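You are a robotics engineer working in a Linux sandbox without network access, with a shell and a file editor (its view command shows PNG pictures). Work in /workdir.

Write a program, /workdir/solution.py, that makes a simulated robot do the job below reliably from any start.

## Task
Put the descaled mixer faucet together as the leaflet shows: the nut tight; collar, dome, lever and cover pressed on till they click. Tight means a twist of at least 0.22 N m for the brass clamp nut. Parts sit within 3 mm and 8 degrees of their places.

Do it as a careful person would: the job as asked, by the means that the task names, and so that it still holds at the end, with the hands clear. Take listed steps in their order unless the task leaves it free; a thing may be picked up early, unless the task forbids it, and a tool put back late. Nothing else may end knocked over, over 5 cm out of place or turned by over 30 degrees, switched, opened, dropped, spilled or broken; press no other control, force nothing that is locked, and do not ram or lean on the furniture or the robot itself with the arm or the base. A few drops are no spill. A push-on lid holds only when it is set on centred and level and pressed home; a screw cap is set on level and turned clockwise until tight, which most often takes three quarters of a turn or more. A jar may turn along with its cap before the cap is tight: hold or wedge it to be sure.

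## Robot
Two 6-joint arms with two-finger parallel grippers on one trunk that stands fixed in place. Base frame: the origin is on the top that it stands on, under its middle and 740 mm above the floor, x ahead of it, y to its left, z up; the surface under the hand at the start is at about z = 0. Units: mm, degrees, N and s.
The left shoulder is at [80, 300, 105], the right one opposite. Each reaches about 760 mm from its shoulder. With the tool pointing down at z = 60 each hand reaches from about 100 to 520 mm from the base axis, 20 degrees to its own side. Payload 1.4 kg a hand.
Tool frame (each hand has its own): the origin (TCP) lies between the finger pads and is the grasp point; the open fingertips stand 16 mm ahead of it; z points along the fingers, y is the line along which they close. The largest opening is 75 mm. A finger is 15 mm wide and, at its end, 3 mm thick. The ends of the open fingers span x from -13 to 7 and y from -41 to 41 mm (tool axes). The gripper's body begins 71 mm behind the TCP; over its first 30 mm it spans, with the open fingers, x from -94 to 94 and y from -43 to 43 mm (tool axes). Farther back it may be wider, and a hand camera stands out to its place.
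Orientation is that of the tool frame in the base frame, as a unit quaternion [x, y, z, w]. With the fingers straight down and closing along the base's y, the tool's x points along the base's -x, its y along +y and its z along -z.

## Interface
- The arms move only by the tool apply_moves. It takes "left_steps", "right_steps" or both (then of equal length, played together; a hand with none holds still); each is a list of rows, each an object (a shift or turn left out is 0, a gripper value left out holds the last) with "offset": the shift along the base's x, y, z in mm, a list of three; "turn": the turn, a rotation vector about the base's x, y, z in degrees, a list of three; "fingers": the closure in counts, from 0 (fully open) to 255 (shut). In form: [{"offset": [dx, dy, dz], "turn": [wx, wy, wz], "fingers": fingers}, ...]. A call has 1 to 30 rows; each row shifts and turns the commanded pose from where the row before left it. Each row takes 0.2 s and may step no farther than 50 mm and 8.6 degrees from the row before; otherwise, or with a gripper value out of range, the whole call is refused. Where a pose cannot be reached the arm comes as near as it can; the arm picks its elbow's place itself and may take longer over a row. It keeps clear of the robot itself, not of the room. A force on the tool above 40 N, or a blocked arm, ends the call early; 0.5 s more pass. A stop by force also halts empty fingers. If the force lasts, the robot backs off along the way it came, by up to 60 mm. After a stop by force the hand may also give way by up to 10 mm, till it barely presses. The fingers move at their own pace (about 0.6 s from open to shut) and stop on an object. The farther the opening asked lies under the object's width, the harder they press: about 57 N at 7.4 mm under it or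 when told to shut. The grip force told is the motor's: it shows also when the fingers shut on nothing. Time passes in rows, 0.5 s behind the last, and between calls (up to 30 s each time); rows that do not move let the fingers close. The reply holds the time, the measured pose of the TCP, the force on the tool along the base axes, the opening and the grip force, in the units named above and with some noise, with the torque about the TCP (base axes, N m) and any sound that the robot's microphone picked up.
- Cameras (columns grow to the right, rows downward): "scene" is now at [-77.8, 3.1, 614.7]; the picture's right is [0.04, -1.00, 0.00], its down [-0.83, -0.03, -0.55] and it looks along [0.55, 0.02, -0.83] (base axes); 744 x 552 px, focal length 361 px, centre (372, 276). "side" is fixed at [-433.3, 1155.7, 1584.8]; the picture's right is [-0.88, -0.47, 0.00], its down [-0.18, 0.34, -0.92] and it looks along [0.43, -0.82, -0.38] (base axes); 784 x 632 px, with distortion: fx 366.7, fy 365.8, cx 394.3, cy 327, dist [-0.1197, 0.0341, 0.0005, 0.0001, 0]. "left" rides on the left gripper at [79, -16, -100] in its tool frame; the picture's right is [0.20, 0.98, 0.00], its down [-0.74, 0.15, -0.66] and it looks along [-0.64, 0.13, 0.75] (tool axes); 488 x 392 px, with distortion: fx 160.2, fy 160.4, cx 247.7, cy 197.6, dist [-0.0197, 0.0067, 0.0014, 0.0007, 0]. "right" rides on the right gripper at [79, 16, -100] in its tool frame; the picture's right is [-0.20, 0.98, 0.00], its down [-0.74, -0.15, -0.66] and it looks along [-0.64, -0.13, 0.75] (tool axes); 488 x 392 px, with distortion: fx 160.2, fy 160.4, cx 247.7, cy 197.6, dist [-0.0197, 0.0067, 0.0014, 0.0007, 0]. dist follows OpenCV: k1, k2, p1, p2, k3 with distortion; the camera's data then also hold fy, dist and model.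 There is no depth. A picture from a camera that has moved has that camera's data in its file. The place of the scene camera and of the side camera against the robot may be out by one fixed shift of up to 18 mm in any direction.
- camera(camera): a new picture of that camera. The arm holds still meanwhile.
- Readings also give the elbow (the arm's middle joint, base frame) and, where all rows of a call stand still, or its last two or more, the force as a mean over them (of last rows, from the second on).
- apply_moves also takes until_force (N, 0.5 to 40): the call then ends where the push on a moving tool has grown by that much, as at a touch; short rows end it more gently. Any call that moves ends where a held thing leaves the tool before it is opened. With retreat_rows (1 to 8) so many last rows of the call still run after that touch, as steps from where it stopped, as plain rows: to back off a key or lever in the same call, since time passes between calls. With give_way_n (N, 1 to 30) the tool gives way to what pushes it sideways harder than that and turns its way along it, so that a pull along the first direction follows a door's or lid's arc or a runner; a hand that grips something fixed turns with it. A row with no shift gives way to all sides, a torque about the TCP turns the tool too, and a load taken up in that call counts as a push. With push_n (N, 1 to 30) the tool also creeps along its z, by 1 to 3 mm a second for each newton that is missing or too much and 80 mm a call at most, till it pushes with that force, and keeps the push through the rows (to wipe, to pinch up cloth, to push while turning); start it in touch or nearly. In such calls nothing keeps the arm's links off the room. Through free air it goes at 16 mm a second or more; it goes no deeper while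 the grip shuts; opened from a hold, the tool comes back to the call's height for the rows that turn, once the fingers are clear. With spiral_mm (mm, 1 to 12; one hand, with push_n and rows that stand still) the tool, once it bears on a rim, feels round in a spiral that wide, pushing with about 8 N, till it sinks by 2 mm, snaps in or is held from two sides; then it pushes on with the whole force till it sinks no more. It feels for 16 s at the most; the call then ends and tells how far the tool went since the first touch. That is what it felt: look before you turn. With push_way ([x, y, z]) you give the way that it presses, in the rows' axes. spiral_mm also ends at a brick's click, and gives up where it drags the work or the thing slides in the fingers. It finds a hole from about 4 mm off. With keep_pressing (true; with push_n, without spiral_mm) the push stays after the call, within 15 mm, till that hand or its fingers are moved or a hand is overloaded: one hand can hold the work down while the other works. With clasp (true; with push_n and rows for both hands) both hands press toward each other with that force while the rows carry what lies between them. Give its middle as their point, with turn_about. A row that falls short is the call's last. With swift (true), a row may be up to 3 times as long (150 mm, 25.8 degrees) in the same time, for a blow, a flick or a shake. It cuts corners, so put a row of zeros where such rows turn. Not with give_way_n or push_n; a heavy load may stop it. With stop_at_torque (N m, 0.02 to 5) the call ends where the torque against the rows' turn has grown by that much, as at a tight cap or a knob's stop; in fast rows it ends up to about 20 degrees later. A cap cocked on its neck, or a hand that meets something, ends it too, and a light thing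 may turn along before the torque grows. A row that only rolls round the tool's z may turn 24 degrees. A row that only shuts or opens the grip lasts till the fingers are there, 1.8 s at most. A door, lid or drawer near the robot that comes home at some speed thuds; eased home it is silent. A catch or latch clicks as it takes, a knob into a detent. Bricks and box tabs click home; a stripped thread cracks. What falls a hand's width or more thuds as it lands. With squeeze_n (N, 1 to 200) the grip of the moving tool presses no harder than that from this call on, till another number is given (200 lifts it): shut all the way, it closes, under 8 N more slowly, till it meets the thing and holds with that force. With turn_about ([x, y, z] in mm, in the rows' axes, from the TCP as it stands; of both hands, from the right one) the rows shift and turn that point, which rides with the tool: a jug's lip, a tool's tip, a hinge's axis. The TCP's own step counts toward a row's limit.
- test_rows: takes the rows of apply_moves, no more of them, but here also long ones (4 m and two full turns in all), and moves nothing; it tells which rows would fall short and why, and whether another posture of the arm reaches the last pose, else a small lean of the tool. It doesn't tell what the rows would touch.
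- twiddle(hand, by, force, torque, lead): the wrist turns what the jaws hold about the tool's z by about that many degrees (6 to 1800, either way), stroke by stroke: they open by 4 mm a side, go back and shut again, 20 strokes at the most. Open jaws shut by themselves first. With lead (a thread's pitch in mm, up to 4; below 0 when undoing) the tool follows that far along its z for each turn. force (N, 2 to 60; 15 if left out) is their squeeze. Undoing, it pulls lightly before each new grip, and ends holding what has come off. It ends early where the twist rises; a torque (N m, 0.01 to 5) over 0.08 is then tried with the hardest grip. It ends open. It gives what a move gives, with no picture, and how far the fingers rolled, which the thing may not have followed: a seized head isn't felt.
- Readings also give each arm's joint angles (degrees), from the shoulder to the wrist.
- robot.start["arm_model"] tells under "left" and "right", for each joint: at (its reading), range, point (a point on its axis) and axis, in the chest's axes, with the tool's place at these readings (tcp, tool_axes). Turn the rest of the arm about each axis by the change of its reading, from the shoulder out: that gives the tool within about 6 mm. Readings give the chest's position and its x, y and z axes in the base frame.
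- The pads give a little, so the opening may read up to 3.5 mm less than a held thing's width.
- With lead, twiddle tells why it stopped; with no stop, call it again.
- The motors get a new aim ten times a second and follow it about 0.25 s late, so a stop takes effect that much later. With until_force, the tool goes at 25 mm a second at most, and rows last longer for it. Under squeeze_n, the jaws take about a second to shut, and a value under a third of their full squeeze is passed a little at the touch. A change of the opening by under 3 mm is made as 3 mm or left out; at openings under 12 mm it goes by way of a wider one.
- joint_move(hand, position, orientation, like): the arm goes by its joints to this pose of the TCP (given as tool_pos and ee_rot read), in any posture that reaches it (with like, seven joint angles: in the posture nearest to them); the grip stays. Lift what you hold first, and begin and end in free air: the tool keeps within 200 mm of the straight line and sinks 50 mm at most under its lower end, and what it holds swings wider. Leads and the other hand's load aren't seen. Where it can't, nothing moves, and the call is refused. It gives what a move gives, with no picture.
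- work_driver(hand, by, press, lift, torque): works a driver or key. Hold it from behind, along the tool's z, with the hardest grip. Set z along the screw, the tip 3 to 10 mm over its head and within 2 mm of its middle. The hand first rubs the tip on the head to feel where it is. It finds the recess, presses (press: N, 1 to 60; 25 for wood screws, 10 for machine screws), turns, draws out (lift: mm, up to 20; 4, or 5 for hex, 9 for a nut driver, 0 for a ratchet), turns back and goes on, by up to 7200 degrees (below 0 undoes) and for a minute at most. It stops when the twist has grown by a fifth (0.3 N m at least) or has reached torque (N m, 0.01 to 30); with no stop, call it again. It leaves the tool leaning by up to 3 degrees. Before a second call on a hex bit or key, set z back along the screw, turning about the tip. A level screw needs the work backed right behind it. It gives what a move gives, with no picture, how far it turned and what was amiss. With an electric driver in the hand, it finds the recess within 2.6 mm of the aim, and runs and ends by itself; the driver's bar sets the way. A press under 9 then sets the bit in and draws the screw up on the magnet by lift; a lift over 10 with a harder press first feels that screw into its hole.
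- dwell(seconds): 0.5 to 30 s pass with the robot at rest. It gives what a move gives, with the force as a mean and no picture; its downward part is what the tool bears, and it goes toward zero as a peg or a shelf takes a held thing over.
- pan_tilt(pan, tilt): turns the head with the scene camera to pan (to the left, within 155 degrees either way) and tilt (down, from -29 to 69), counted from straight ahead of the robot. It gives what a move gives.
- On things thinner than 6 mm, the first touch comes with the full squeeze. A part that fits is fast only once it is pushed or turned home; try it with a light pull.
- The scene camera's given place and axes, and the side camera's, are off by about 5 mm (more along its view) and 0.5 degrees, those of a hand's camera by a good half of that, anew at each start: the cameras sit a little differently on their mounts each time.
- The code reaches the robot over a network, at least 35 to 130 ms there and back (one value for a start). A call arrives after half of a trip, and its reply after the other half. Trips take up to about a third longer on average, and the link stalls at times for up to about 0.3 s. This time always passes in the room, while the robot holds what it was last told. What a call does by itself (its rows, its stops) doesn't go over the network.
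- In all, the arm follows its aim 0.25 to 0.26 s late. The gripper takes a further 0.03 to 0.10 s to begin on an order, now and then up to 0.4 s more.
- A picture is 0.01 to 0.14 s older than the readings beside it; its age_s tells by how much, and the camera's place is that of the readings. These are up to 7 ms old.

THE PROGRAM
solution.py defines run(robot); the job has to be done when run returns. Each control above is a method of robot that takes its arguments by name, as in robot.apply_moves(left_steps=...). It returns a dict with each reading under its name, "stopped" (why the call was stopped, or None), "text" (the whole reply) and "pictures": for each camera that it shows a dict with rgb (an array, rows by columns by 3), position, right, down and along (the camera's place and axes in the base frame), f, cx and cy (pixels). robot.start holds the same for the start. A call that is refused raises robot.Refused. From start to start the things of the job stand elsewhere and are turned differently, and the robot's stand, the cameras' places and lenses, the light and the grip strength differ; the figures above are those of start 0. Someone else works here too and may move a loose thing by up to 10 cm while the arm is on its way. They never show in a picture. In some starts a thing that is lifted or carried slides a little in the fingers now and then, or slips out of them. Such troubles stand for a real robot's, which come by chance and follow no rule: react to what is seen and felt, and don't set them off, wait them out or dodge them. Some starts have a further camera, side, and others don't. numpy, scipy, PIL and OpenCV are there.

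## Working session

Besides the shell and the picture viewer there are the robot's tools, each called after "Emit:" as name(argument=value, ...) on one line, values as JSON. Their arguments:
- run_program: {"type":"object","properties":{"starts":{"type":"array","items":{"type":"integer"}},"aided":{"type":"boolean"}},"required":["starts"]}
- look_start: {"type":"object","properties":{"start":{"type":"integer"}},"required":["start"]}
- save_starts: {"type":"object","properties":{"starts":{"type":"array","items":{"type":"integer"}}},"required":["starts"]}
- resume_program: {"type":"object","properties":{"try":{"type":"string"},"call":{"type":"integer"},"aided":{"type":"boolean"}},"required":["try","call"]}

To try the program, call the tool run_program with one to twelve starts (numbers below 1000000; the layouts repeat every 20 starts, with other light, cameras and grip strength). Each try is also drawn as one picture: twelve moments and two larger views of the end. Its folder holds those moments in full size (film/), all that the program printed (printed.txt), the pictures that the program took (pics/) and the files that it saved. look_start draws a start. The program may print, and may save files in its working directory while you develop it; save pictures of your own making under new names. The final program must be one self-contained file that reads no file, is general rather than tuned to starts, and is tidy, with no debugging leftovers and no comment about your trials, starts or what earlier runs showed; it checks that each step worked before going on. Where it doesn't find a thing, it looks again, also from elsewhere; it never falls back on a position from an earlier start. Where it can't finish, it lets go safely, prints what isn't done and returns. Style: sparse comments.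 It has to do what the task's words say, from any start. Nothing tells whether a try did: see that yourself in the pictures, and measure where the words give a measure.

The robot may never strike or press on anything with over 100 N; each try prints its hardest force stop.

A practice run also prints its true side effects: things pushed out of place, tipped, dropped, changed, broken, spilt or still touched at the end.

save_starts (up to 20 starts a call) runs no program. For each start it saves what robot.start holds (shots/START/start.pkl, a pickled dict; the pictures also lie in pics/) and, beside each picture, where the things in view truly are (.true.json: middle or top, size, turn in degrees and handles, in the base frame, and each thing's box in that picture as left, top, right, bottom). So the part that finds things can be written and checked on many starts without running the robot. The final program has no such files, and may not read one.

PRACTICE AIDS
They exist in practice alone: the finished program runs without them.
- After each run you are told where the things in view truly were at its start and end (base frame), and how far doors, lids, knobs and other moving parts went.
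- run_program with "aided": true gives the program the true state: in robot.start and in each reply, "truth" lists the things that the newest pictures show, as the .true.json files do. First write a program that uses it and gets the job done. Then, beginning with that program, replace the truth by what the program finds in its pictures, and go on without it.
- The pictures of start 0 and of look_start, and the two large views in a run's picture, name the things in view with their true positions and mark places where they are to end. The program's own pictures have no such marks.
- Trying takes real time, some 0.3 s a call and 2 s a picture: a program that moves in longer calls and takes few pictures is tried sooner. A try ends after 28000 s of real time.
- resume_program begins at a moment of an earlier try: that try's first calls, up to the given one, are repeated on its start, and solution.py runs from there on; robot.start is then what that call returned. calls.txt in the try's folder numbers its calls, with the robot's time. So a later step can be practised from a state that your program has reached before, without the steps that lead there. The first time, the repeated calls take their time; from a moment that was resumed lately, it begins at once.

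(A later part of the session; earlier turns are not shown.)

```bash
cd /workdir; ls; wc -l src/*; ls runs | tail -20
```

```text
__pycache__
build.sh
dev
old
pics
runs
shots
solution.py
src
start0
   97 src/a_geometry.py
  152 src/b_shapes.py
  112 src/c_parts.py
  251 src/d_seeing.py
  256 src/e_arm.py
  212 src/f_scene.py
  531 src/g_job.py
 1611 total
029_start227
029_start228
029_start229
029_start230
029_start231
029_start232
029_start237
029_start238
029_start239
re_012_start12
re_012_start5
re_017_start0
re_023_start0
re_024_start0
re_026_start108
re_028_start212
re_028_start217
re_028_start220
re_028_start222
re_x
```

```bash
cd /workdir; cat src/g_job.py
```

```text
# ---------------------------------------------------------------- the job

# Doubts: of a part lying about, of a part just gripped, and of one that may have slid in the grip.
LOOSE = (4, 4, 0.3, 0.1, 0.1, 3)
GRIPPED = (1.2, 0.3, 1.2, 0.5, 1.5, 0.5)
SLID = (4, 0.3, 4, 2, 8, 2)

# The twist in N m, over the joints' friction, at which the nut counts as tight.
TIGHT = 0.35
# Ways onto the faucet: height over the rim, dip, and shift toward the dipped side.
ENTRIES = {
    "over": [(6, 7, 3), (-1.5, 7, 3), (-3.5, 7, -4), (-7, 3, -4), (-12, 0, 0)],
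    "hook": [(7, 7, 1.5), (0.5, 7, 1.5), (0.5, 7, -4)],
    "into": [(7, 9, -3), (-0.5, 9, -3), (-1, 9, 6), (-3, 8, 6), (-4.5, 3, 4), (-5, 0, 1)],
    "plain": [(4, 0, 0), (-5, 0, 0)],
    "on": [(4, 0, 0), (-2.5, 0, 0)],
}
# Tried in turn: shifts for a part that stays on the rim, and slants for one that wedges on the post.
ASIDES = [(0, 0), (0, 0), (0, 0), (1.5, 0), (-1.5, 0), (0, 1.2), (0, -1.2)]
SLANTS = [(0, 0), (0, -2), (0, 2), (2, 0), (-2, 0)]


class Job(Scene):
    def __init__(self, robot):
        super().__init__(robot)
        # The hand at work, its heading and lean at the faucet, and the poses of tool and part at the last grip.
        self.worker, self.heading, self.lean, self.taken = self.arms[0], 0, 0, None

    def standing(self, part):
        return inverse(self.body.pose()) @ part.pose()

    def off_axis(self, part):
        return np.hypot(*self.standing(part)[:2, 3])

    def on_axis(self, part, held, z, heading, turn=(0, 0, 0)):
        """The tool pose that has the part, held so, on the faucet's axis with its foot at z."""
        place = self.body.pose() @ upright(z=z, yaw=part.kind.turn or 0)
        if part.kind.turn is None:
            place = place @ upright(yaw=heading - heading_of(place @ inverse(held)))
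        return place @ frame(R=rot(turn)) @ inverse(held)

    def target(self, part, z, turn=(0, 0, 0)):
        return self.on_axis(part, self.worker.palm.T @ part.T, z, self.heading, turn)

    def centred(self, point, z, heading):
        """The tool pose that has this point of the tool on the faucet's axis."""
        return leaning(carry(self.body.pose(), [0, 0, z]), heading, self.lean) @ frame(-point)

    # Choosing how to take a part

    def plan_grasp(self, part):
        """An arm and a grasp that is free where the part lies and leaves room in the joints at the faucet, or None."""
        kind, at, post = part.kind, part.pose(), self.body.pose()[:3, 3]
        least, wanted = {"key": (14, 26), "click": (3, 17)}.get(kind.fix, (3, 10))
        options = []
        for arm, lean, swing in product(self.arms, range(26, 51, 4), range(-100, 101, 10)):
            reach = np.linalg.norm(at[:2, 3] - arm.links.points[0, :2])
            grasp = part.grasp(arm, arm.radial(at[:3, 3]) + swing, lean)
            hover = self.on_axis(part, inverse(grasp) @ at, kind.hover, arm.radial(post))
            askew = abs(wrap(heading_of(hover) - arm.radial(post)))
            if reach < 620 and askew < (40 if kind.fix == "key" else 70) and (room := arm.room(hover)) > least:
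                cost = lean + abs(swing) / 6 + askew / 4 + reach / 8 + 1.5 * max(0, wanted - room)
                if kind.name == "spout":
                    # Seen along its pipe, it would hide the post.
                    cost += max(0, 25 - abs(wrap(heading_of(grasp) - bearing(-at[:3, 0])))) / 1.5
                options.append((cost, arm, grasp, raised(hover, kind.seat - kind.hover)))
        for berth, (_, arm, grasp, seated) in product((26, 18, 10), sorted(options, key=lambda option: option[0])):
            if (self.graspable(arm, part, grasp, berth) and self.clear(arm, seated, part.gape, 4, self.faucet(), [self.other(arm)])
                    and arm.would_reach([raised(grasp, 60), grasp])):
                return arm, grasp
        return None

    def graspable(self, arm, part, grasp, berth=14):
        """Whether the hand can come down to this grasp, giving the faucet that berth."""
        for dz, opening in product((0, 15), (part.kind.width, part.gape)):
            fingers = carry(inverse(part.pose()) @ raised(grasp, dz), arm.bulk(opening)[0])
            if any(piece.holds(fingers, 2.5).any() for piece in part.shape if isinstance(piece, Hull)):
                return False
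        return arm.room(grasp, raised(grasp, 60)) > 5 and all(
            self.clear(arm, raised(grasp, dz), part.gape, 4, [part, *self.ground], [self.other(arm)], berth)
            for dz in range(8 if part.pose()[2, 3] > SLAB - 5 else 0, 150, 20))

    def turn_on_tray(self, part):
        """Turns a part where it stands, so that a grasp will suit the faucet."""
        point, post = part.pose()[:3, 3], self.body.pose()[:3, 3]
        arm = self.arms[int(point[1] > 0)]
        wanted = wrap(part.kind.turn - bearing(self.standing(part)[:3, 0]) - arm.radial(post) + arm.radial(point))
        for share, middle in product((1, 0.8, 0.6, 0.4), sorted(range(-90, 91, 15), key=abs)):
            headings = arm.radial(point) + middle + share * wanted * np.linspace(-0.5, 0.5, 7)
            arc = [part.grasp(arm, heading, 6) for heading in headings]
            if all(self.graspable(arm, part, pose) for pose in arc) and arm.would_reach([raised(arc[0], 60), *arc]):
                self.take(arm, part, arc[0])
                arm.move(*[raised(part.grasp(arm, heading, 6), 5) for heading in headings], step=10)
                return self.set_down(arm, part, raised(arm.pose(), point[2] - part.pose()[2, 3]))
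        raise Setback(f"the {part.name} can't be turned")

    def choose_grasp(self, part):
        plan = self.plan_grasp(part)
        if not plan:
            for arm in self.arms:
                self.withdraw(arm)
            plan = self.plan_grasp(part)
        for _ in range(3):
            if not plan and part.kind.turn is not None:
                self.turn_on_tray(part)
                plan = self.plan_grasp(part)
        if not plan:
            raise Setback(f"no grasp suits the {part.name}")
        return plan

    def watch(self, z):
        """Posts the idle hand where its camera sees the faucet across the working hand's view."""
        arm, post = self.other(self.worker), self.body.pose()[:3, 3]
        for across, lean in product((85, 100, 70, 115), (36, 44, 52)):
            facing = self.heading - arm.sign * across
            pose = leaning(carry(upright(*post, facing), [-150, 0, z + 45]), facing, lean)
            if apart(pose, arm.pose())[0] < 25:
                return
            if arm.room(pose) > 4 and self.clear(arm, pose, 75, 18, absent=[self.worker]) and arm.would_reach([pose]):
                with suppress(Setback):
                    return self.travel(arm, pose)
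        self.withdraw(arm)

    def see_both(self):
        return [self.look(arm, [self.body]) for arm in (self.worker, self.other(self.worker))]

    # Taking a part

    def take(self, arm, part, grasp):
        """Closes in on the part under the hand's camera and grips it."""
        kind, inner = part.kind, inverse(part.pose()) @ grasp
        self.worker = arm
        self.travel(arm, raised(grasp, 60))
        part.put(None, part.pose(), LOOSE)
        for height, within in ((16, 2), (0, 0.8)):
            expected = part.pose()
            shot = self.look(arm, [self.trays[kind.tray]])
            met = self.locate(shot, part, expected[:2, 3], 110)
            note("approach", part, [shot], met=met)
            if height and not met or max(apart(expected, part.pose())) > 12 or abs(expected - part.pose())[2, 3] > 3:
                part.present = met > 0
                raise Setback(f"the {part.name} is not where it was")
            arm.grip(part.gape)
            arm.settle(raised(part.pose() @ inner, height), within)
        arm.grip(0, kind.squeeze)
        note("gripped", part, opening=arm.opening)
        if not part.fills(arm.opening):
            part.present = False
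            raise Setback(f"the grip missed the {part.name}")
        self.taken, held = (arm.pose(), part.pose()), inverse(arm.pose()) @ part.pose()
        held[1, 3] -= carry(held, [0, 0, kind.hold])[1] + arm.sign * kind.aside
        arm.palm.put(arm.tool, arm.pose() @ frame(PAD), GRIPPED)
        part.put(arm.palm, arm.pose() @ held, (0, 0, 0, 0, 0, 2))

    def lay(self, part, z):
        """Takes the part to lie loose at this height under where it was."""
        at = part.pose()
        part.put(None, upright(*at[:2, 3], z, bearing(at[:3, 0])), LOOSE)
        part.shape, part.astray = part.kind.shape(GREY), True

    def set_down(self, arm, part, pose):
        arm.move(raised(pose, -1), step=4, free=False)
        arm.grip(part.gape)
        self.lay(part, self.taken[1][2, 3])
        arm.move(raised(arm.pose(), 60))
        arm.grip(75)

    def in_hand(self, part, shots, floor):
        """Fits the held part, which may have slid or swung in the grip. Gives the share met."""
        arm, before = self.worker, self.world.save()
        guesses = [arm.palm.pose() @ nudge([0, 0, shift, 0, pitch, 0]) for shift, pitch in product((0, 5), (-9, 0, 9))]
        met = self.world.match(shots, [part], floor, guesses, mover=arm.palm, anew=SLID, sure=0.3)
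        if met < 0.8 * part.kind.shows:
            self.world.restore(before)
            swings = product(range(-72, 73, 6), (0,) if part.kind.turn is None else (-14, -7, 0, 7, 14))
            poses = [arm.palm.pose() @ nudge([0, 0, 0, 0, pitch, 0]) @ part.T @ upright(yaw=yaw) for pitch, yaw in swings]
            shifts = lattice(-18, 18, 0, 0, -18, 18, 2) @ arm.pose()[:3, :3].T
            guesses += [pose @ inverse(part.T) for pose in shots[0].best(part.shape, poses, shifts, 4)]
            met = self.world.match(shots, [part], floor, guesses, mover=arm.palm, anew=SLID, sure=0.9 * part.kind.shows)
        return met

    def check_grip(self, part, shots, must_show):
        met = self.in_hand(part, shots, 0.3 if must_show else 0.22)
        note("lifted" if must_show else "align", part, shots, met=met, opening=self.worker.opening)
        slid, swung = apart(self.worker.palm.T, frame(PAD))
        if must_show and not met or slid > 8 or swung > 14 or not part.fills(self.worker.opening):
            raise Setback(f"the {part.name} slid in the grip")

    def pick(self, part):
        arm, grasp = self.choose_grasp(part)
        outward = arm.radial(self.body.pose()[:3, 3])
        entry = self.on_axis(part, inverse(grasp) @ part.pose(), part.kind.meets, outward)
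        self.worker, self.heading, self.lean = arm, heading_of(entry), 180 - tilt(entry)
        note("plan", part, arm=arm.side, heading=heading_of(grasp), lean=self.lean, post=self.heading, room=arm.room(entry))
        self.watch(part.kind.meets)
        self.take(arm, part, grasp)
        arm.move(raised(arm.pose(), 15), raised(arm.pose(), 60), step=12)
        part.shape = part.kind.shape()
        self.check_grip(part, [self.look(arm, [])], True)

    # Starting a part on the faucet

    def align(self, part):
        for gap in (9, 6):
            self.watch(part.kind.meets)
            shots = self.see_both()
            if not any(shot.met[self.body] for shot in shots):
                raise Setback("the faucet is out of sight")
            self.check_grip(part, shots, False)
            if self.off_axis(part) > 4:
                self.worker.settle(self.target(part, max(self.standing(part)[2, 3], part.kind.meets + gap)), 2)
            self.worker.settle(self.target(part, part.kind.meets + gap), 0.6, 4)

    def tipped(self, part, dz, angle, shift):
        """The tool pose with the part over its place, one side dipped and shifted that way."""
        z = part.kind.meets + dz
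        level, foot = self.target(part, z), carry(self.body.pose(), [0, 0, z])
        ahead = unit(level[:3, 2] * [1, 1, 0])
        side = {"hook": -self.worker.sign * level[:3, 1], "into": ahead}.get(part.kind.entry, -ahead)
        return frame(foot + shift * side, rot(angle * np.cross(UP, side))) @ frame(-foot) @ level

    def engage(self, part, aside):
        """Dips one edge past the rim, draws it against the wall there, and levels the part going down."""
        arm, offset = self.worker, frame(rot([0, 0, self.heading]) @ [*aside, 0])
        way = [offset @ self.tipped(part, *pose) for pose in ENTRIES[part.kind.entry]]
        if not arm.would_reach(way):
            self.withdraw(self.other(arm))
        arm.settle(way[0], 0.8, 3)
        arm.move(*way[1:], step=2, free=False)

    def lower(self, part, z, turn=(0, 0, 0)):
        """Takes the part along the axis to this height. Gives whether it kept up."""
        start = self.standing(part)[2, 3]
        for height in np.linspace(start, z, int(abs(start - z) / 13) + 2)[1:]:
            self.worker.move(self.target(part, height, turn), step=3, free=False)
            if self.standing(part)[2, 3] > max(height, part.kind.seat + 4) + 7:
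                return False
        return True

    def lift(self, part, z):
        self.worker.settle(raised(self.worker.pose(), z - self.standing(part)[2, 3]), 2, 4)

    def entered(self, part):
        at = self.standing(part)
        return self.off_axis(part) < 6 and tilt(at) < 8 and part.kind.meets - at[2, 3] > (6 if part.kind.fix == "key" else 3.5)

    def seen_to_enter(self, part):
        shots = self.see_both()
        met = self.in_hand(part, shots, 0.25)
        note("depth", part, shots, met=met, opening=self.worker.opening)
        return self.entered(part)

    def sinks(self, part):
        """Eases the engaged part in. Gives the twist at which it went, or None."""
        kind, first = part.kind, ENTRIES[part.kind.entry][-1][0]
        tries = [(dz, 0) for dz in range(first, -14, -4)] + [(-11, twist) for twist in (4, -4, 8, -8) if kind.fix == "key"]
        for dz, twist in tries:
            if (dz, twist) != tries[0]:
                self.lower(part, kind.meets + dz, twist * UP)
            if self.seen_to_enter(part):
                return twist
            if tilt(self.standing(part)) > 8 or self.off_axis(part) > 1.8:
                break
        return None

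    def bring_down(self, part, twist):
        """Takes the part down to its seat; where it wedges, it is drawn back and goes on at another slant."""
        kind = part.kind
        for slant in SLANTS:
            if self.lower(part, kind.seat + (8 if kind.fix == "slide" else -2), (*slant, twist)):
                break
            note("WEDGED", part)
            self.worker.move(self.target(part, min(self.standing(part)[2, 3] + 12, kind.meets - 7), twist * UP), step=3, free=False)
        if kind.fix != "slide":
            self.press(part, carry(part.pose(), [0, 0, kind.hold]))

    def put_on(self, part):
        """Puts the held part on the faucet; where it stays on the rim, it is lifted and aimed anew."""
        kind = part.kind
        for aside in ASIDES:
            self.align(part)
            self.engage(part, aside)
            twist = 0 if kind.entry in ("hook", "on") else self.sinks(part)
            if twist is not None:
                if kind.fix not in ("drop", "screw"):
                    self.bring_down(part, twist)
                if kind.entry != "on" or part.fast:
                    return
            note("BLOCKED", part)
            self.lift(part, kind.meets + 10)
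        raise Setback(f"the {part.name} does not go on")

    def press(self, part, point):
        """Presses the part down; one that clicks, ever harder until it does."""
        arm = self.worker
        for force in (5, 12, 18, 24, 29) if part.kind.fix == "click" else (5,):
            if arm.clicked:
                break
            if not arm.push(point, force):
                self.withdraw(self.other(arm))
            note("pressed", n=force, z=arm.pose()[2, 3], force=arm.force[2])
        arm.push(point, 0)
        part.fast = arm.clicked

    def rise(self, part):
        arm, kind = self.worker, part.kind
        arm.move(raised(arm.pose(), max(kind.meets + kind.hold + 30 - arm.pose()[2, 3], 5)), step=10, free=False)
        arm.grip(75)

    def place(self, part):
        """Takes the part to sit in its place on the faucet."""
        seat = upright(z=part.kind.seat, yaw=bearing(self.standing(part)[:3, 0]))
        part.put(self.body, self.body.pose() @ seat, (0.5, 0.5, 2, 0.5, 0.5, 3))
        part.shape = part.kind.shape()
        for below in self.loaded(self.body)[1:]:
            below.doubt((0.2, 0.2, 0.2, 0.3, 0.3, 0.7))

    def release(self, part):
        self.worker.grip(part.gape)
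        self.place(part)
        self.rise(part)

    def mount(self, part):
        self.pick(part)
        self.travel(self.worker, self.target(part, part.kind.hover))
        checkpoint(self, f"{self.parts.index(part)}a")
        self.worker.clicked = False
        self.put_on(part)
        self.release(part)

    # Making it fast

    def tamp(self, part, swing):
        """Presses the part home with the fingertips, on its high side if it hangs askew."""
        arm, kind = self.worker, part.kind
        if tilt(self.standing(part)) > 6:
            swing = swing / 3 + wrap(2 * (bearing(part.pose()[:3, 2]) + 90 - self.heading)) / 2
        heights = np.linspace(kind.meets + 8, kind.seat, int((kind.meets - kind.seat) / 12) + 2) + kind.top
        for heading in self.heading + np.clip(swing, -55, 55) * np.linspace(1, 0, 8):
            above, *way = (self.centred(TIP, z, heading) for z in heights)
            if (arm.room(way[-1]) > 3 and self.clear(arm, way[-1], kind.straddle, 4, self.faucet(), [self.other(arm)])
                    and arm.would_reach([raised(above, 12), way[-1]])):
                break
        self.travel(arm, raised(above, 12))
        arm.grip(kind.straddle)
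        self.see_both()
        arm.settle(self.centred(TIP, heights[0], heading), 0.6, 4)
        for z in heights[1:]:
            arm.move(self.centred(TIP, z, heading), step=3, free=False)
            if carry(arm.pose(), TIP)[2] > z + 9:
                break
        note("tamped", tip=carry(inverse(self.body.pose()) @ arm.pose(), TIP), swing=heading - self.heading, wanted=swing)
        self.press(part, carry(arm.pose(), TIP))
        arm.move(self.centred(TIP, heights[0], heading), step=8, free=False)
        self.rise(part)

    def around(self, part, heading, dz=0):
        return self.centred(PAD, part.kind.seat + part.kind.hold + 2 + dz, heading)

    def farthest(self, part, step):
        """How far the hand can swing round the nut in this direction."""
        arm, headings = self.worker, [self.heading]
        for heading in self.heading + step * np.arange(1, 30):
            pose = self.around(part, heading, -2)
            if arm.room(pose, raised(pose, 30)) < 4 or not self.clear(arm, pose, 75, 4, self.faucet()):
                break
            headings.append(heading)
        while len(headings) > 1 and not arm.would_reach([self.around(part, heading, -2) for heading in headings[::-3][::-1]]):
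            headings.pop()
        return headings[-1]

    def screw_down(self, part):
        """Turns the nut clockwise in strokes about the post until it is tight."""
        arm, idle = self.worker, []
        self.withdraw(self.other(arm))
        self.travel(arm, self.around(part, self.heading, 45))
        arm.move(self.around(part, self.heading), step=10)
        first, last = self.farthest(part, 5), self.farthest(part, -5) + 10
        for _ in range(int(2500 / max(first - last, 20))):
            arm.move(*[self.around(part, heading) for heading in np.linspace(heading_of(arm.pose()), first, 9)[1:]], step=16)
            self.body.doubt((0.5, 0.5, 0, 0, 0, 1))
            shot = self.look(arm, [self.body])
            note("regrip", part, [shot], span=[first, last], idle=idle[-1] if idle else 0)
            arm.settle(self.around(part, first), 1.5)
            arm.grip(0)
            if not part.fills(arm.opening):
                raise Setback("the grip missed the nut")
            part.fast = self.stroke(part, last, idle)
            arm.grip(75)
            if part.fast:
                break
        arm.move(*[self.around(part, heading) for heading in np.linspace(heading_of(arm.pose()), self.heading, 5)[1:]], step=16)
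        self.rise(part)

    def stroke(self, part, last, idle):
        """One stroke. Where the twist rises over that of the idle strokes, small steps tell whether the nut is tight."""
        arm = self.worker
        for _ in range(6):
            friction, start = np.median(idle or [0.15]), heading_of(arm.pose())
            if start < last + 4:
                break
            arc = [self.around(part, heading, -1.5) for heading in np.linspace(start, last, 9)[1:]]
            if arm.move(*arc, step=7, free=False, stop_at_torque=TIGHT) and arm.moment[2] < friction + 0.15:
                idle.append(arm.moment[2])
                break
            start = heading_of(arm.pose())
            for k in range(1, 8):
                arm.move(self.around(part, start - 1.5 * k, -1.5), free=False)
                note("feel", heading=start - 1.5 * k, at=heading_of(arm.pose()), m=arm.moment[2] / 10)
                if arm.moment[2] > friction + TIGHT:
                    arm.push(arm.pose()[:3, 3], 0)
                    return True
                if k > 3 and arm.moment[2] < friction + 0.1:
                    break
        return False

    def seated(self, part):
        """Looks whether the part sits in its place, or else where on the faucet it is stuck."""
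        kind = part.kind
        self.place(part)
        self.body.doubt((2, 2, 0, 0, 0, 3) if kind.fix == "screw" else (1, 1, 0, 0, 0, 0.5))
        self.watch(kind.meets)
        shots = self.see_both()
        stuck = [raised(part.pose(), dz) for dz in np.arange(6, kind.meets - kind.seat + 3, 6)]
        if kind.fix in ("drop", "slide"):
            stuck += [self.body.pose() @ upright(0, 0, kind.meets - 6.5, yaw) @ frame(R=rot([0, 14, 0])) for yaw in range(0, 360, 60)]
        met = self.world.match(shots, [part], 0.9 * kind.shows, stuck, anew=(1.5, 1.5, 3, 5, 5, 2), sure=0.9 * kind.shows)
        at = self.standing(part)
        note("released", part, shots, met=met, fast=int(part.fast), lean=bearing(part.pose()[:3, 2]) - self.heading)
        return met and abs(at[2, 3] - kind.seat) < 2.8 and (kind.turn is None or abs(wrap(bearing(at[:3, 0]) - kind.turn)) < 7)

    def secure(self, part):
        for swing in (0, -40, 40, -20, None):
            part.fast &= part.kind.fix != "click" or self.worker.clicked
            if (part.fast or part.kind.fix not in ("click", "screw")) and self.seated(part):
                return
            if swing is None:
                raise Unseated(f"the {part.name} does not seat")
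            if part.kind.fix == "screw":
                self.screw_down(part)
            else:
                self.tamp(part, swing)

    # When a step goes wrong

    def put_back(self, part):
        """Sets the held part down where it was taken, as level as the hand can."""
        arm, (gripped, lay) = self.worker, self.taken
        if self.off_axis(part) < 60:
            self.lift(part, max(part.kind.hover, self.standing(part)[2, 3] + 5))
            if self.standing(part)[2, 3] < part.kind.hover - 6:
                raise Setback(f"the {part.name} does not come off the faucet")
        level = lay @ inverse(arm.palm.T @ part.T)
        pose = next((pose for pose in (level, blend(level, gripped, 0.5))
                     if arm.room(pose) > 3 and self.clear(arm, pose, part.gape, 2, self.ground)), gripped)
        self.travel(arm, raised(pose, 50))
        arm.settle(raised(pose, 25), 2)
        self.set_down(arm, part, pose)

    def free_hand(self, part):
        arm = self.worker
        if self.held(arm) and part.fills(arm.opening):
            return self.release(part) if self.entered(part) else self.put_back(part)
        if self.held(arm):
            if self.off_axis(part) < 15:
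                self.place(part)
            else:
                self.lay(part, part.kind.lies)
                part.present = False
        arm.grip(max(part.gape, arm.opening))
        arm.move(raised(arm.pose(), np.clip(240 - arm.pose()[2, 3], 5, 60)), step=10, free=False)
        arm.grip(75)

    def seek(self, part):
        """Looks for a part that has gone missing, first near by."""
        self.lay(part, part.kind.lies)
        last, part.present = part.pose()[:2, 3], False
        try:
            self.find([part], last, 150, 1)
        except Setback:
            self.find([part], last, 300)

    def recover(self, part, trouble):
        self.free_hand(part)
        part.astray = True
        if not part.present:
            self.seek(part)
        elif isinstance(trouble, Unseated):
            try:
                self.seek(part)
            except Setback:
                self.place(part)

    def install(self, part):
        trouble = None
        for _ in range(7):
            try:
                if trouble or not part.present:
                    self.recover(part, trouble)
                if part.parent is None:
                    self.mount(part)
                self.secure(part)
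                part.done = True
                return
            except Setback as setback:
                trouble = setback
                note("SETBACK " + str(setback))
        raise trouble

    def work(self):
        failures = (Setback, self.robot.Refused)
        try:
            self.survey()
            checkpoint(self, "s")
            for part in self.parts:
                self.install(part)
                checkpoint(self, self.parts.index(part))
            print("The faucet is put together.")
        except failures as trouble:
            left = [part for part in self.parts if not part.done]
            print(f"Stopped: {trouble}. Not done: {', '.join(part.name for part in left)}.")
            for _ in range(2):
                with suppress(*failures):
                    self.free_hand(left[0])
        for arm in self.arms:
            with suppress(*failures):
                self.withdraw(arm)


def run(robot):
    Job(robot).work()
```

```bash
cd /workdir; cat src/a_geometry.py src/b_shapes.py src/c_parts.py
```

```text
"""Assembles the mixer faucet with two arms, guided by the hand cameras.

One Kalman filter holds the poses of all parts and the errors of both arms. Each picture
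updates it by fitting the outlines of the parts. Units: mm, degrees, N.
"""
import re
from collections.abc import Callable
from contextlib import suppress
from dataclasses import dataclass, replace
from itertools import product

import cv2
import numpy as np
from scipy.linalg import block_diag
from scipy.spatial import ConvexHull
from scipy.spatial.transform import Rotation

UP = np.array([0.0, 0.0, 1.0])


class Setback(Exception):
    """A step did not work out."""


class Unseated(Setback):
    """A part that was put on the faucet is not seen to hold in its place."""


# ---------------------------------------------------------------- geometry

def unit(v):
    return v / np.maximum(np.linalg.norm(v, axis=-1, keepdims=True), 1e-9)


def rot(degrees):
    return cv2.Rodrigues(np.radians(np.asarray(degrees, float)))[0]


def rotvec(R):
    return np.degrees(Rotation.from_matrix(R).as_rotvec())


def frame(p=(0, 0, 0), R=np.eye(3)):
    T = np.eye(4)
    T[:3, :3], T[:3, 3] = R, p
    return T


def upright(x=0, y=0, z=0, yaw=0):
    return frame([x, y, z], rot([0, 0, yaw]))


def leaning(p, heading, lean):
    """Tool pose at p with the fingers down, leaning toward the heading."""
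    return frame(p, rot([0, 0, heading]) @ rot([0, -lean, 0]) @ np.diag([-1.0, 1.0, -1.0]))


def nudge(x):
    return frame(x[:3], rot(x[3:6]))


def inverse(T):
    return frame(-T[:3, :3].T @ T[:3, 3], T[:3, :3].T)


def carry(T, points):
    return np.asarray(points, float) @ T[:3, :3].T + T[:3, 3]


def wrap(angle):
    return (angle + 180) % 360 - 180


def bearing(v):
    return np.degrees(np.arctan2(v[1], v[0]))


def tilt(T):
    return np.degrees(np.arccos(np.clip(T[2, 2], -1, 1)))


def apart(A, B):
    return np.linalg.norm(A[:3, 3] - B[:3, 3]), np.linalg.norm(rotvec(A[:3, :3] @ B[:3, :3].T))


def heading_of(tool):
    return wrap(bearing(tool[:3, 1]) - 90)


def raised(T, dz):
    return frame([0, 0, dz]) @ T


def blend(A, B, k):
    return frame(A[:3, 3] + k * (B[:3, 3] - A[:3, 3]), rot(k * rotvec(B[:3, :3] @ A[:3, :3].T)) @ A[:3, :3])


# ---------------------------------------------------------------- shapes

# Colour weights under which a thing is brighter than what lies around it.
ANY = (0, 0, 0)
PALE = (-0.2, 0, 1.0)
DARK = (-0.5, -0.5, 0)
GREY = (-0.8, 0, 1.0)
BLUE = (-0.6, 0, 0.6)
RED = (0.7, -0.9, -0.3)
BRASS = (0.5, 0, -1.3)
BRONZE = (0.7, -0.9, -0.9)
YELLOW = (-0.9, 1.9, -1.0)
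ORANGE = (1.3, -1.9, 0)


def edge_set(points, tangents, outward, look):
    return np.hstack([np.broadcast_to(a, points.shape) for a in (points, tangents, outward, look)])


def segment(a, b, outward, look, spacing=2.5):
    a, b = np.asarray(a, float), np.asarray(b, float)
    count = max(1, round(np.linalg.norm(b - a) / spacing))
    return edge_set(a + (np.arange(count)[:, None] + 0.5) / count * (b - a), unit(b - a), outward, look)


NO_EDGES = np.zeros((0, 12))


def edges_of(shape, eye):
    """A shape is a list of pieces. Each shows edges to an eye; the solid ones also hide and hold points."""
    return np.vstack([np.pad(piece.edges(eye), ((0, 0), (0, 1)), constant_values=k) for k, piece in enumerate(shape)])


class Line:
    solid = False

    def __init__(self, a, b, outward, look, spacing=2.5):
        self.set = segment(a, b, outward, look, spacing)

    def edges(self, eye):
        return self.set


class Rim:
    """A level circle. A negative radius marks the edge of a hole."""
    solid = False

    def __init__(self, r, z, look, arc="all", at=(0, 0)):
        a = np.linspace(0, 2 * np.pi, int(np.clip(2.2 * abs(r), 10, 56)), endpoint=False)
        self.r, self.arc, self.radial = abs(r), arc, np.stack([np.cos(a), np.sin(a), 0 * a], 1)
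        self.set = edge_set(abs(r) * self.radial + [*at, z], np.cross(UP, self.radial), np.sign(r) * self.radial, look)

    def edges(self, eye):
        near = self.radial[:, :2] @ eye[:2] > self.r
        return self.set if self.arc == "all" else self.set[near == (self.arc == "near")]


class Tube:
    """An upright tube that may taper to r_top; with a look, its two flanks count as edges."""
    solid = True

    def __init__(self, bore, r, z0, z1, look=None, r_top=None):
        self.bore, self.r, self.z0, self.z1, self.look, self.r_top = bore, r, z0, z1, look, r_top or r

    def edges(self, eye):
        slope = (self.r_top - self.r) / (self.z1 - self.z0)
        cosine = (self.r + slope * (eye[2] - self.z0)) / max(np.linalg.norm(eye[:2]), 1e-6)
        if self.look is None or abs(cosine) >= 1:
            return NO_EDGES
        angles = np.arctan2(eye[1], eye[0]) + np.arccos(cosine) * np.array([1, -1])
        radials = np.stack([np.cos(angles), np.sin(angles), 0 * angles], 1)
        return np.vstack([segment(self.r * e + self.z0 * UP, self.r_top * e + self.z1 * UP, e, self.look) for e in radials])

    def hides(self, eye, points):
        d = points - eye
        levels = (np.array([[self.z0 + 0.3], [self.z1 - 0.3]]) - eye[2]) / (d[:, 2] + 1e-9)
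        first, last = np.maximum(levels.min(0), 0), np.minimum(levels.max(0), 1)
        slope = (self.r_top - self.r) / (self.z1 - self.z0)
        t = first + np.linspace(0, 1, 9)[:, None] * (last - first)
        nearest = np.clip(-(d[:, :2] @ eye[:2]) / ((d[:, :2] ** 2).sum(1) + 1e-9), first, np.maximum(first, last))
        along = eye + np.vstack([t, nearest])[..., None] * d
        r = np.hypot(along[..., 0], along[..., 1])
        within = (r < self.r + slope * (along[..., 2] - self.z0) - 0.3).any(0)
        return (first < last) & within & (r.max(0) > self.bore + 0.3 * np.sign(self.bore))

    def holds(self, points, margin):
        level = (points[:, 2] > self.z0 - margin) & (points[:, 2] < self.z1 + margin)
        return level & (np.hypot(points[:, 0], points[:, 1]) < max(self.r, self.r_top) + margin)


class Hull:
    """A convex solid; with a look, its silhouette above the level floor counts as edges."""
    solid = True

    def __init__(self, corners, look=None, spacing=2.5, floor=-np.inf, swell=-0.3):
        hull = ConvexHull(corners)
        self.corners, self.planes, self.swell, self.sets = hull.points, hull.equations, swell, []
        for face, others in enumerate(hull.neighbors):
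            for k, other in enumerate(others):
                a, b = hull.points[np.delete(hull.simplices[face], k)]
                normals = self.planes[[face, other], :3]
                if look is not None and face < other and normals[0] @ normals[1] < 0.9999 and max(a[2], b[2]) > floor:
                    self.sets.append((face, other, segment(a, b, unit(normals.sum(0)), look, spacing)))

    def edges(self, eye):
        seen = self.planes @ [*eye, 1] > 0
        return np.vstack([NO_EDGES] + [edges for a, b, edges in self.sets if seen[a] != seen[b]])

    def hides(self, eye, points):
        height = self.planes @ [*eye, 1] - self.swell
        rate = (points - eye) @ self.planes[:, :3].T + 1e-12
        t = -height / rate
        return np.where(rate < 0, t, 0).max(1).clip(0) < np.where(rate > 0, t, 1).min(1).clip(max=1)

    def holds(self, points, margin):
        return (points @ self.planes[:, :3].T + self.planes[:, 3] < margin).all(1)


def box(x0, x1, y0, y1, z0, z1):
    return [(x, y, z) for x in (x0, x1) for y in (y0, y1) for z in (z0, z1)]


def bevelled(x0, x1, y0, y1, z0, z1, bevel):
    inward = bevel * np.array([1, -1])
    return [corner for k in range(3) for corner in box(*np.ravel([[x0, x1], [y0, y1], [z0, z1]] + np.outer(np.arange(3) != k, inward)))]


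def rounded(width, depth, radius, z0, z1):
    a = np.radians(np.arange(4)[:, None] * 90 + [0, 30, 60, 90])
    centres = np.array([[1, 1], [-1, 1], [-1, -1], [1, -1]]) * [width / 2 - radius, depth / 2 - radius]
    outline = (centres[:, None] + radius * np.stack([np.cos(a), np.sin(a)], -1)).reshape(-1, 2)
    return [(x, y, z) for x, y in outline for z in (z0, z1)]


def pipe(start, end, r, look=None):
    """A round bar between two points (x, z)."""
    ends = np.array([[x, 0.0, z] for x, z in (start, end)])
    a = np.linspace(0, 2 * np.pi, 16, endpoint=False)[:, None]
    ring = r * (np.cos(a) * np.cross(unit(ends[1] - ends[0]), [0, 1, 0]) + np.sin(a) * [0, 1, 0])
    return Hull((ends[:, None] + ring).reshape(-1, 3), look, 4)


def lattice(x0, x1, y0, y1, z0, z1, pitch=14):
    spans = [np.linspace(a, b, int(np.ceil(abs(b - a) / pitch)) + 1) for a, b in ((x0, x1), (y0, y1), (z0, z1))]
    return np.stack(np.meshgrid(*spans), -1).reshape(-1, 3)


def annulus(bore, r, height, look):
    return [Rim(r, height, look, "far"), Rim(r, 0, look, "near"), Rim(-bore, height, look, "near"),
            Rim(-bore, 0, look, "far"), Tube(bore, r, 0, height, look)]


# ---------------------------------------------------------------- the faucet
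# Each part's frame lies at the middle of its foot, with x toward its slot, rib, nozzle or handle.
# The level faces of chrome look grey on a tray; elsewhere they may mirror anything.

TRAY, SLAB = 4, 52.2
RIB = lattice(19.8, 19.8, -2.5, 2.5, 8, 35.5, 4)


def body_shape(_=None):
    slot = [Line((19.9, s * 5.1, 127), (19.9, s * 5.1, 157), (0, -s, 0), (0.6, 0.4, 0)) for s in (1, -1)]
    return slot + [Hull(box(-70, 70, -100, 100, 35, SLAB), GREY, 7, floor=40), Hull(box(-68, 68, -98, 98, 0, 35)),
                   Tube(0, 27.9, 52, 76), Rim(27.9, 75.7, ANY), Tube(0, 20.5, 76, 125, BRASS),
                   Tube(18, 20.5, 125, 158.5, BRASS), Rim(20.2, 158.7, BRASS, "far"), Rim(-18, 159, ANY)]


def glide_shape(level=ANY):
    return annulus(22.1, 26.5, 5, PALE if level == GREY else ANY)


def seal_shape(_=None):
    return annulus(22.1, 26.5, 5, DARK)


def spout_shape(level=ANY):
    return [Tube(21.5, 26.5, 2, 39.7, ANY), Rim(26.5, 39.6, level), Rim(-21.3, 39.6, level), Rim(26.5, 2, ANY, "near"),
            pipe((26, 22), (44, 22), 10, ANY), pipe((44, 22), (128, 52), 10, ANY), pipe((128, 52), (158, 62), 11),
            pipe((156, 32), (156, 64), 12)]


def collar_shape(level=ANY):
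    return [Tube(21.5, 27.5, 0, 12, ANY), Rim(27.5, 12, level), Rim(-21.2, 12, level), Rim(27.5, 0, ANY, "near")]


def cartridge_shape(_=None):
    return [Tube(0, 17.3, 0, 7.7), Tube(0, 17.3, 7.7, 37, BLUE), Rim(17.3, 7.7, BLUE, "near"), Rim(17.3, 0, PALE, "near"),
            Rim(17.1, 36.9, BLUE, "far"), Tube(0, 12.3, 37, 50.2, BLUE), Rim(12.1, 50.1, BLUE, "far"),
            Hull(box(-4.2, 4.2, -4.2, 4.2, 50, 72.8), (-0.2, 0, 0.7), floor=51), Hull(box(16.8, 20.4, -4.4, 4.4, 2, 36), RED)]


def nut_shape(_=None):
    return [Tube(13.2, 24, 0, 19.4, BRONZE), Rim(24, 0, BRONZE, "near"), Rim(23.8, 19.4, BRONZE, "far"),
            Tube(13.2, 18, 19.4, 28), Rim(-13.2, 28.1, ANY)]


def dome_shape(level=ANY):
    return [Tube(18, 27.5, 0, 21, ANY), Tube(18, 27.7, 21, 33.8, ANY, 21.2), Rim(21.2, 33.8, level, "far"),
            Rim(-18, 34, level), Rim(27.6, 21, level, "near"), Rim(27.5, 0, ANY, "near")]


def lever_shape(level=ANY):
    return [Tube(0, 19, 0, 23.2, ANY), Tube(0, 19, 23.2, 26.2, None, 16), Rim(16, 26.2, level, "far"), Rim(19, 0, ANY, "near"),
            Rim(19, 23.2, level, "near"), Tube(0, 3.8, 26.2, 32, DARK), Hull(bevelled(17, 85, -7.9, 7.9, 16, 25.9, 1.6), level),
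            Rim(2.5, 26.1, RED, at=(26, -3.6)), Rim(2.5, 26.1, BLUE, at=(26, 3.6))]


def cover_shape(_=None):
    return [Tube(0, 10.9, 0, 9.8, DARK), Rim(10.8, 9.8, DARK, "far"), Rim(10.9, 0, DARK, "near")]


def tray_shape(look):
    return [Hull(rounded(270, 240, 18, 10.9, 11), look, 9, swell=-1)]


@dataclass(frozen=True)
class Kind:
    name: str
    shape: Callable
    tray: str
    entry: str                # its way over the rim
    fix: str                  # how it is made fast
    seat: float               # height of its foot at the end
    width: float              # between the pads
    hold: float               # height of the pads over its foot
    top: float                # height of its upper face
    shows: float              # the least share of its outline that counts as seen
    straddle: float = 44.5    # the opening at which the fingertips stand on that face
    meets: float = 159        # height of its foot where it first meets the faucet
    hover: float = 173        # height of its foot clear over the faucet
    lies: float = TRAY        # height of its foot on the tray
    aside: float = 0          # from its axis to the pads
    squeeze: float = 200
    turn: float = None        # its direction from the faucet's front, if that matters
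    prop: tuple = None        # the block that props it on the tray


GLIDE = Kind("white glide ring", glide_shape, "yellow", "plain", "slide", 75.3, 53, 2.5, 5, 0.6, lies=12, squeeze=25)
SEAL = Kind("black seal ring", seal_shape, "yellow", "hook", "drop", 80.3, 4.8, 6, 5, 0.6, lies=12, squeeze=15, aside=24.3)
STEPS = [
    GLIDE,
    SEAL,
    Kind("spout", spout_shape, "orange", "over", "rest", 85.3, 53, 19, 39.7, 0.38, turn=-55, prop=(136, 176, -20, 20, 0, 30)),
    replace(SEAL, seat=125.3),
    replace(GLIDE, seat=130.3),
    Kind("collar", collar_shape, "yellow", "over", "click", 136, 55, 10, 12, 0.42),
    Kind("cartridge", cartridge_shape, "yellow", "into", "key", 127.7, 24.6, 46.5, 50.2, 0.42, 15, squeeze=30, turn=0),
    Kind("nut", nut_shape, "yellow", "plain", "screw", 149, 48, 13, 28, 0.5, hover=211),
    Kind("dome", dome_shape, "orange", "over", "click", 148, 55, 11.5, 34, 0.38, 36, 168.4, 211),
    Kind("lever", lever_shape, "orange", "plain", "click", 183, 38, 11.5, 26.2, 0.38, 19, 200.3, 214,
         turn=0, prop=(66, 84, -12, 12, 0, 16)),
    Kind("cover", cover_shape, "orange", "on", "click", 209.2, 22, 9.3, 9.8, 0.6, 12, 215, 230),
]

# Cross-sections of a finger in the tool frame: z, x from, x to, thickness.
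FINGERTIP = [(14.5, -5.15, 5.7, 2.8), (-4, -20.9, 6.2, 5.85)]
FINGER = [(15.5, -4.5, 5.7, 2.5), (-4, -21, 6.2, 6), (-52, -60, 10, 25), (-71, -72, 12, 20)]
PAD, TIP = np.array([0.0, 0.0, 10.0]), np.array([5.0, 0.0, 15.5])


def finger(sections, y, **options):
    return Hull([(x, y + np.sign(y) * d, z) for z, x0, x1, depth in sections for x in (x0, x1) for d in (0, depth)], **options)
```

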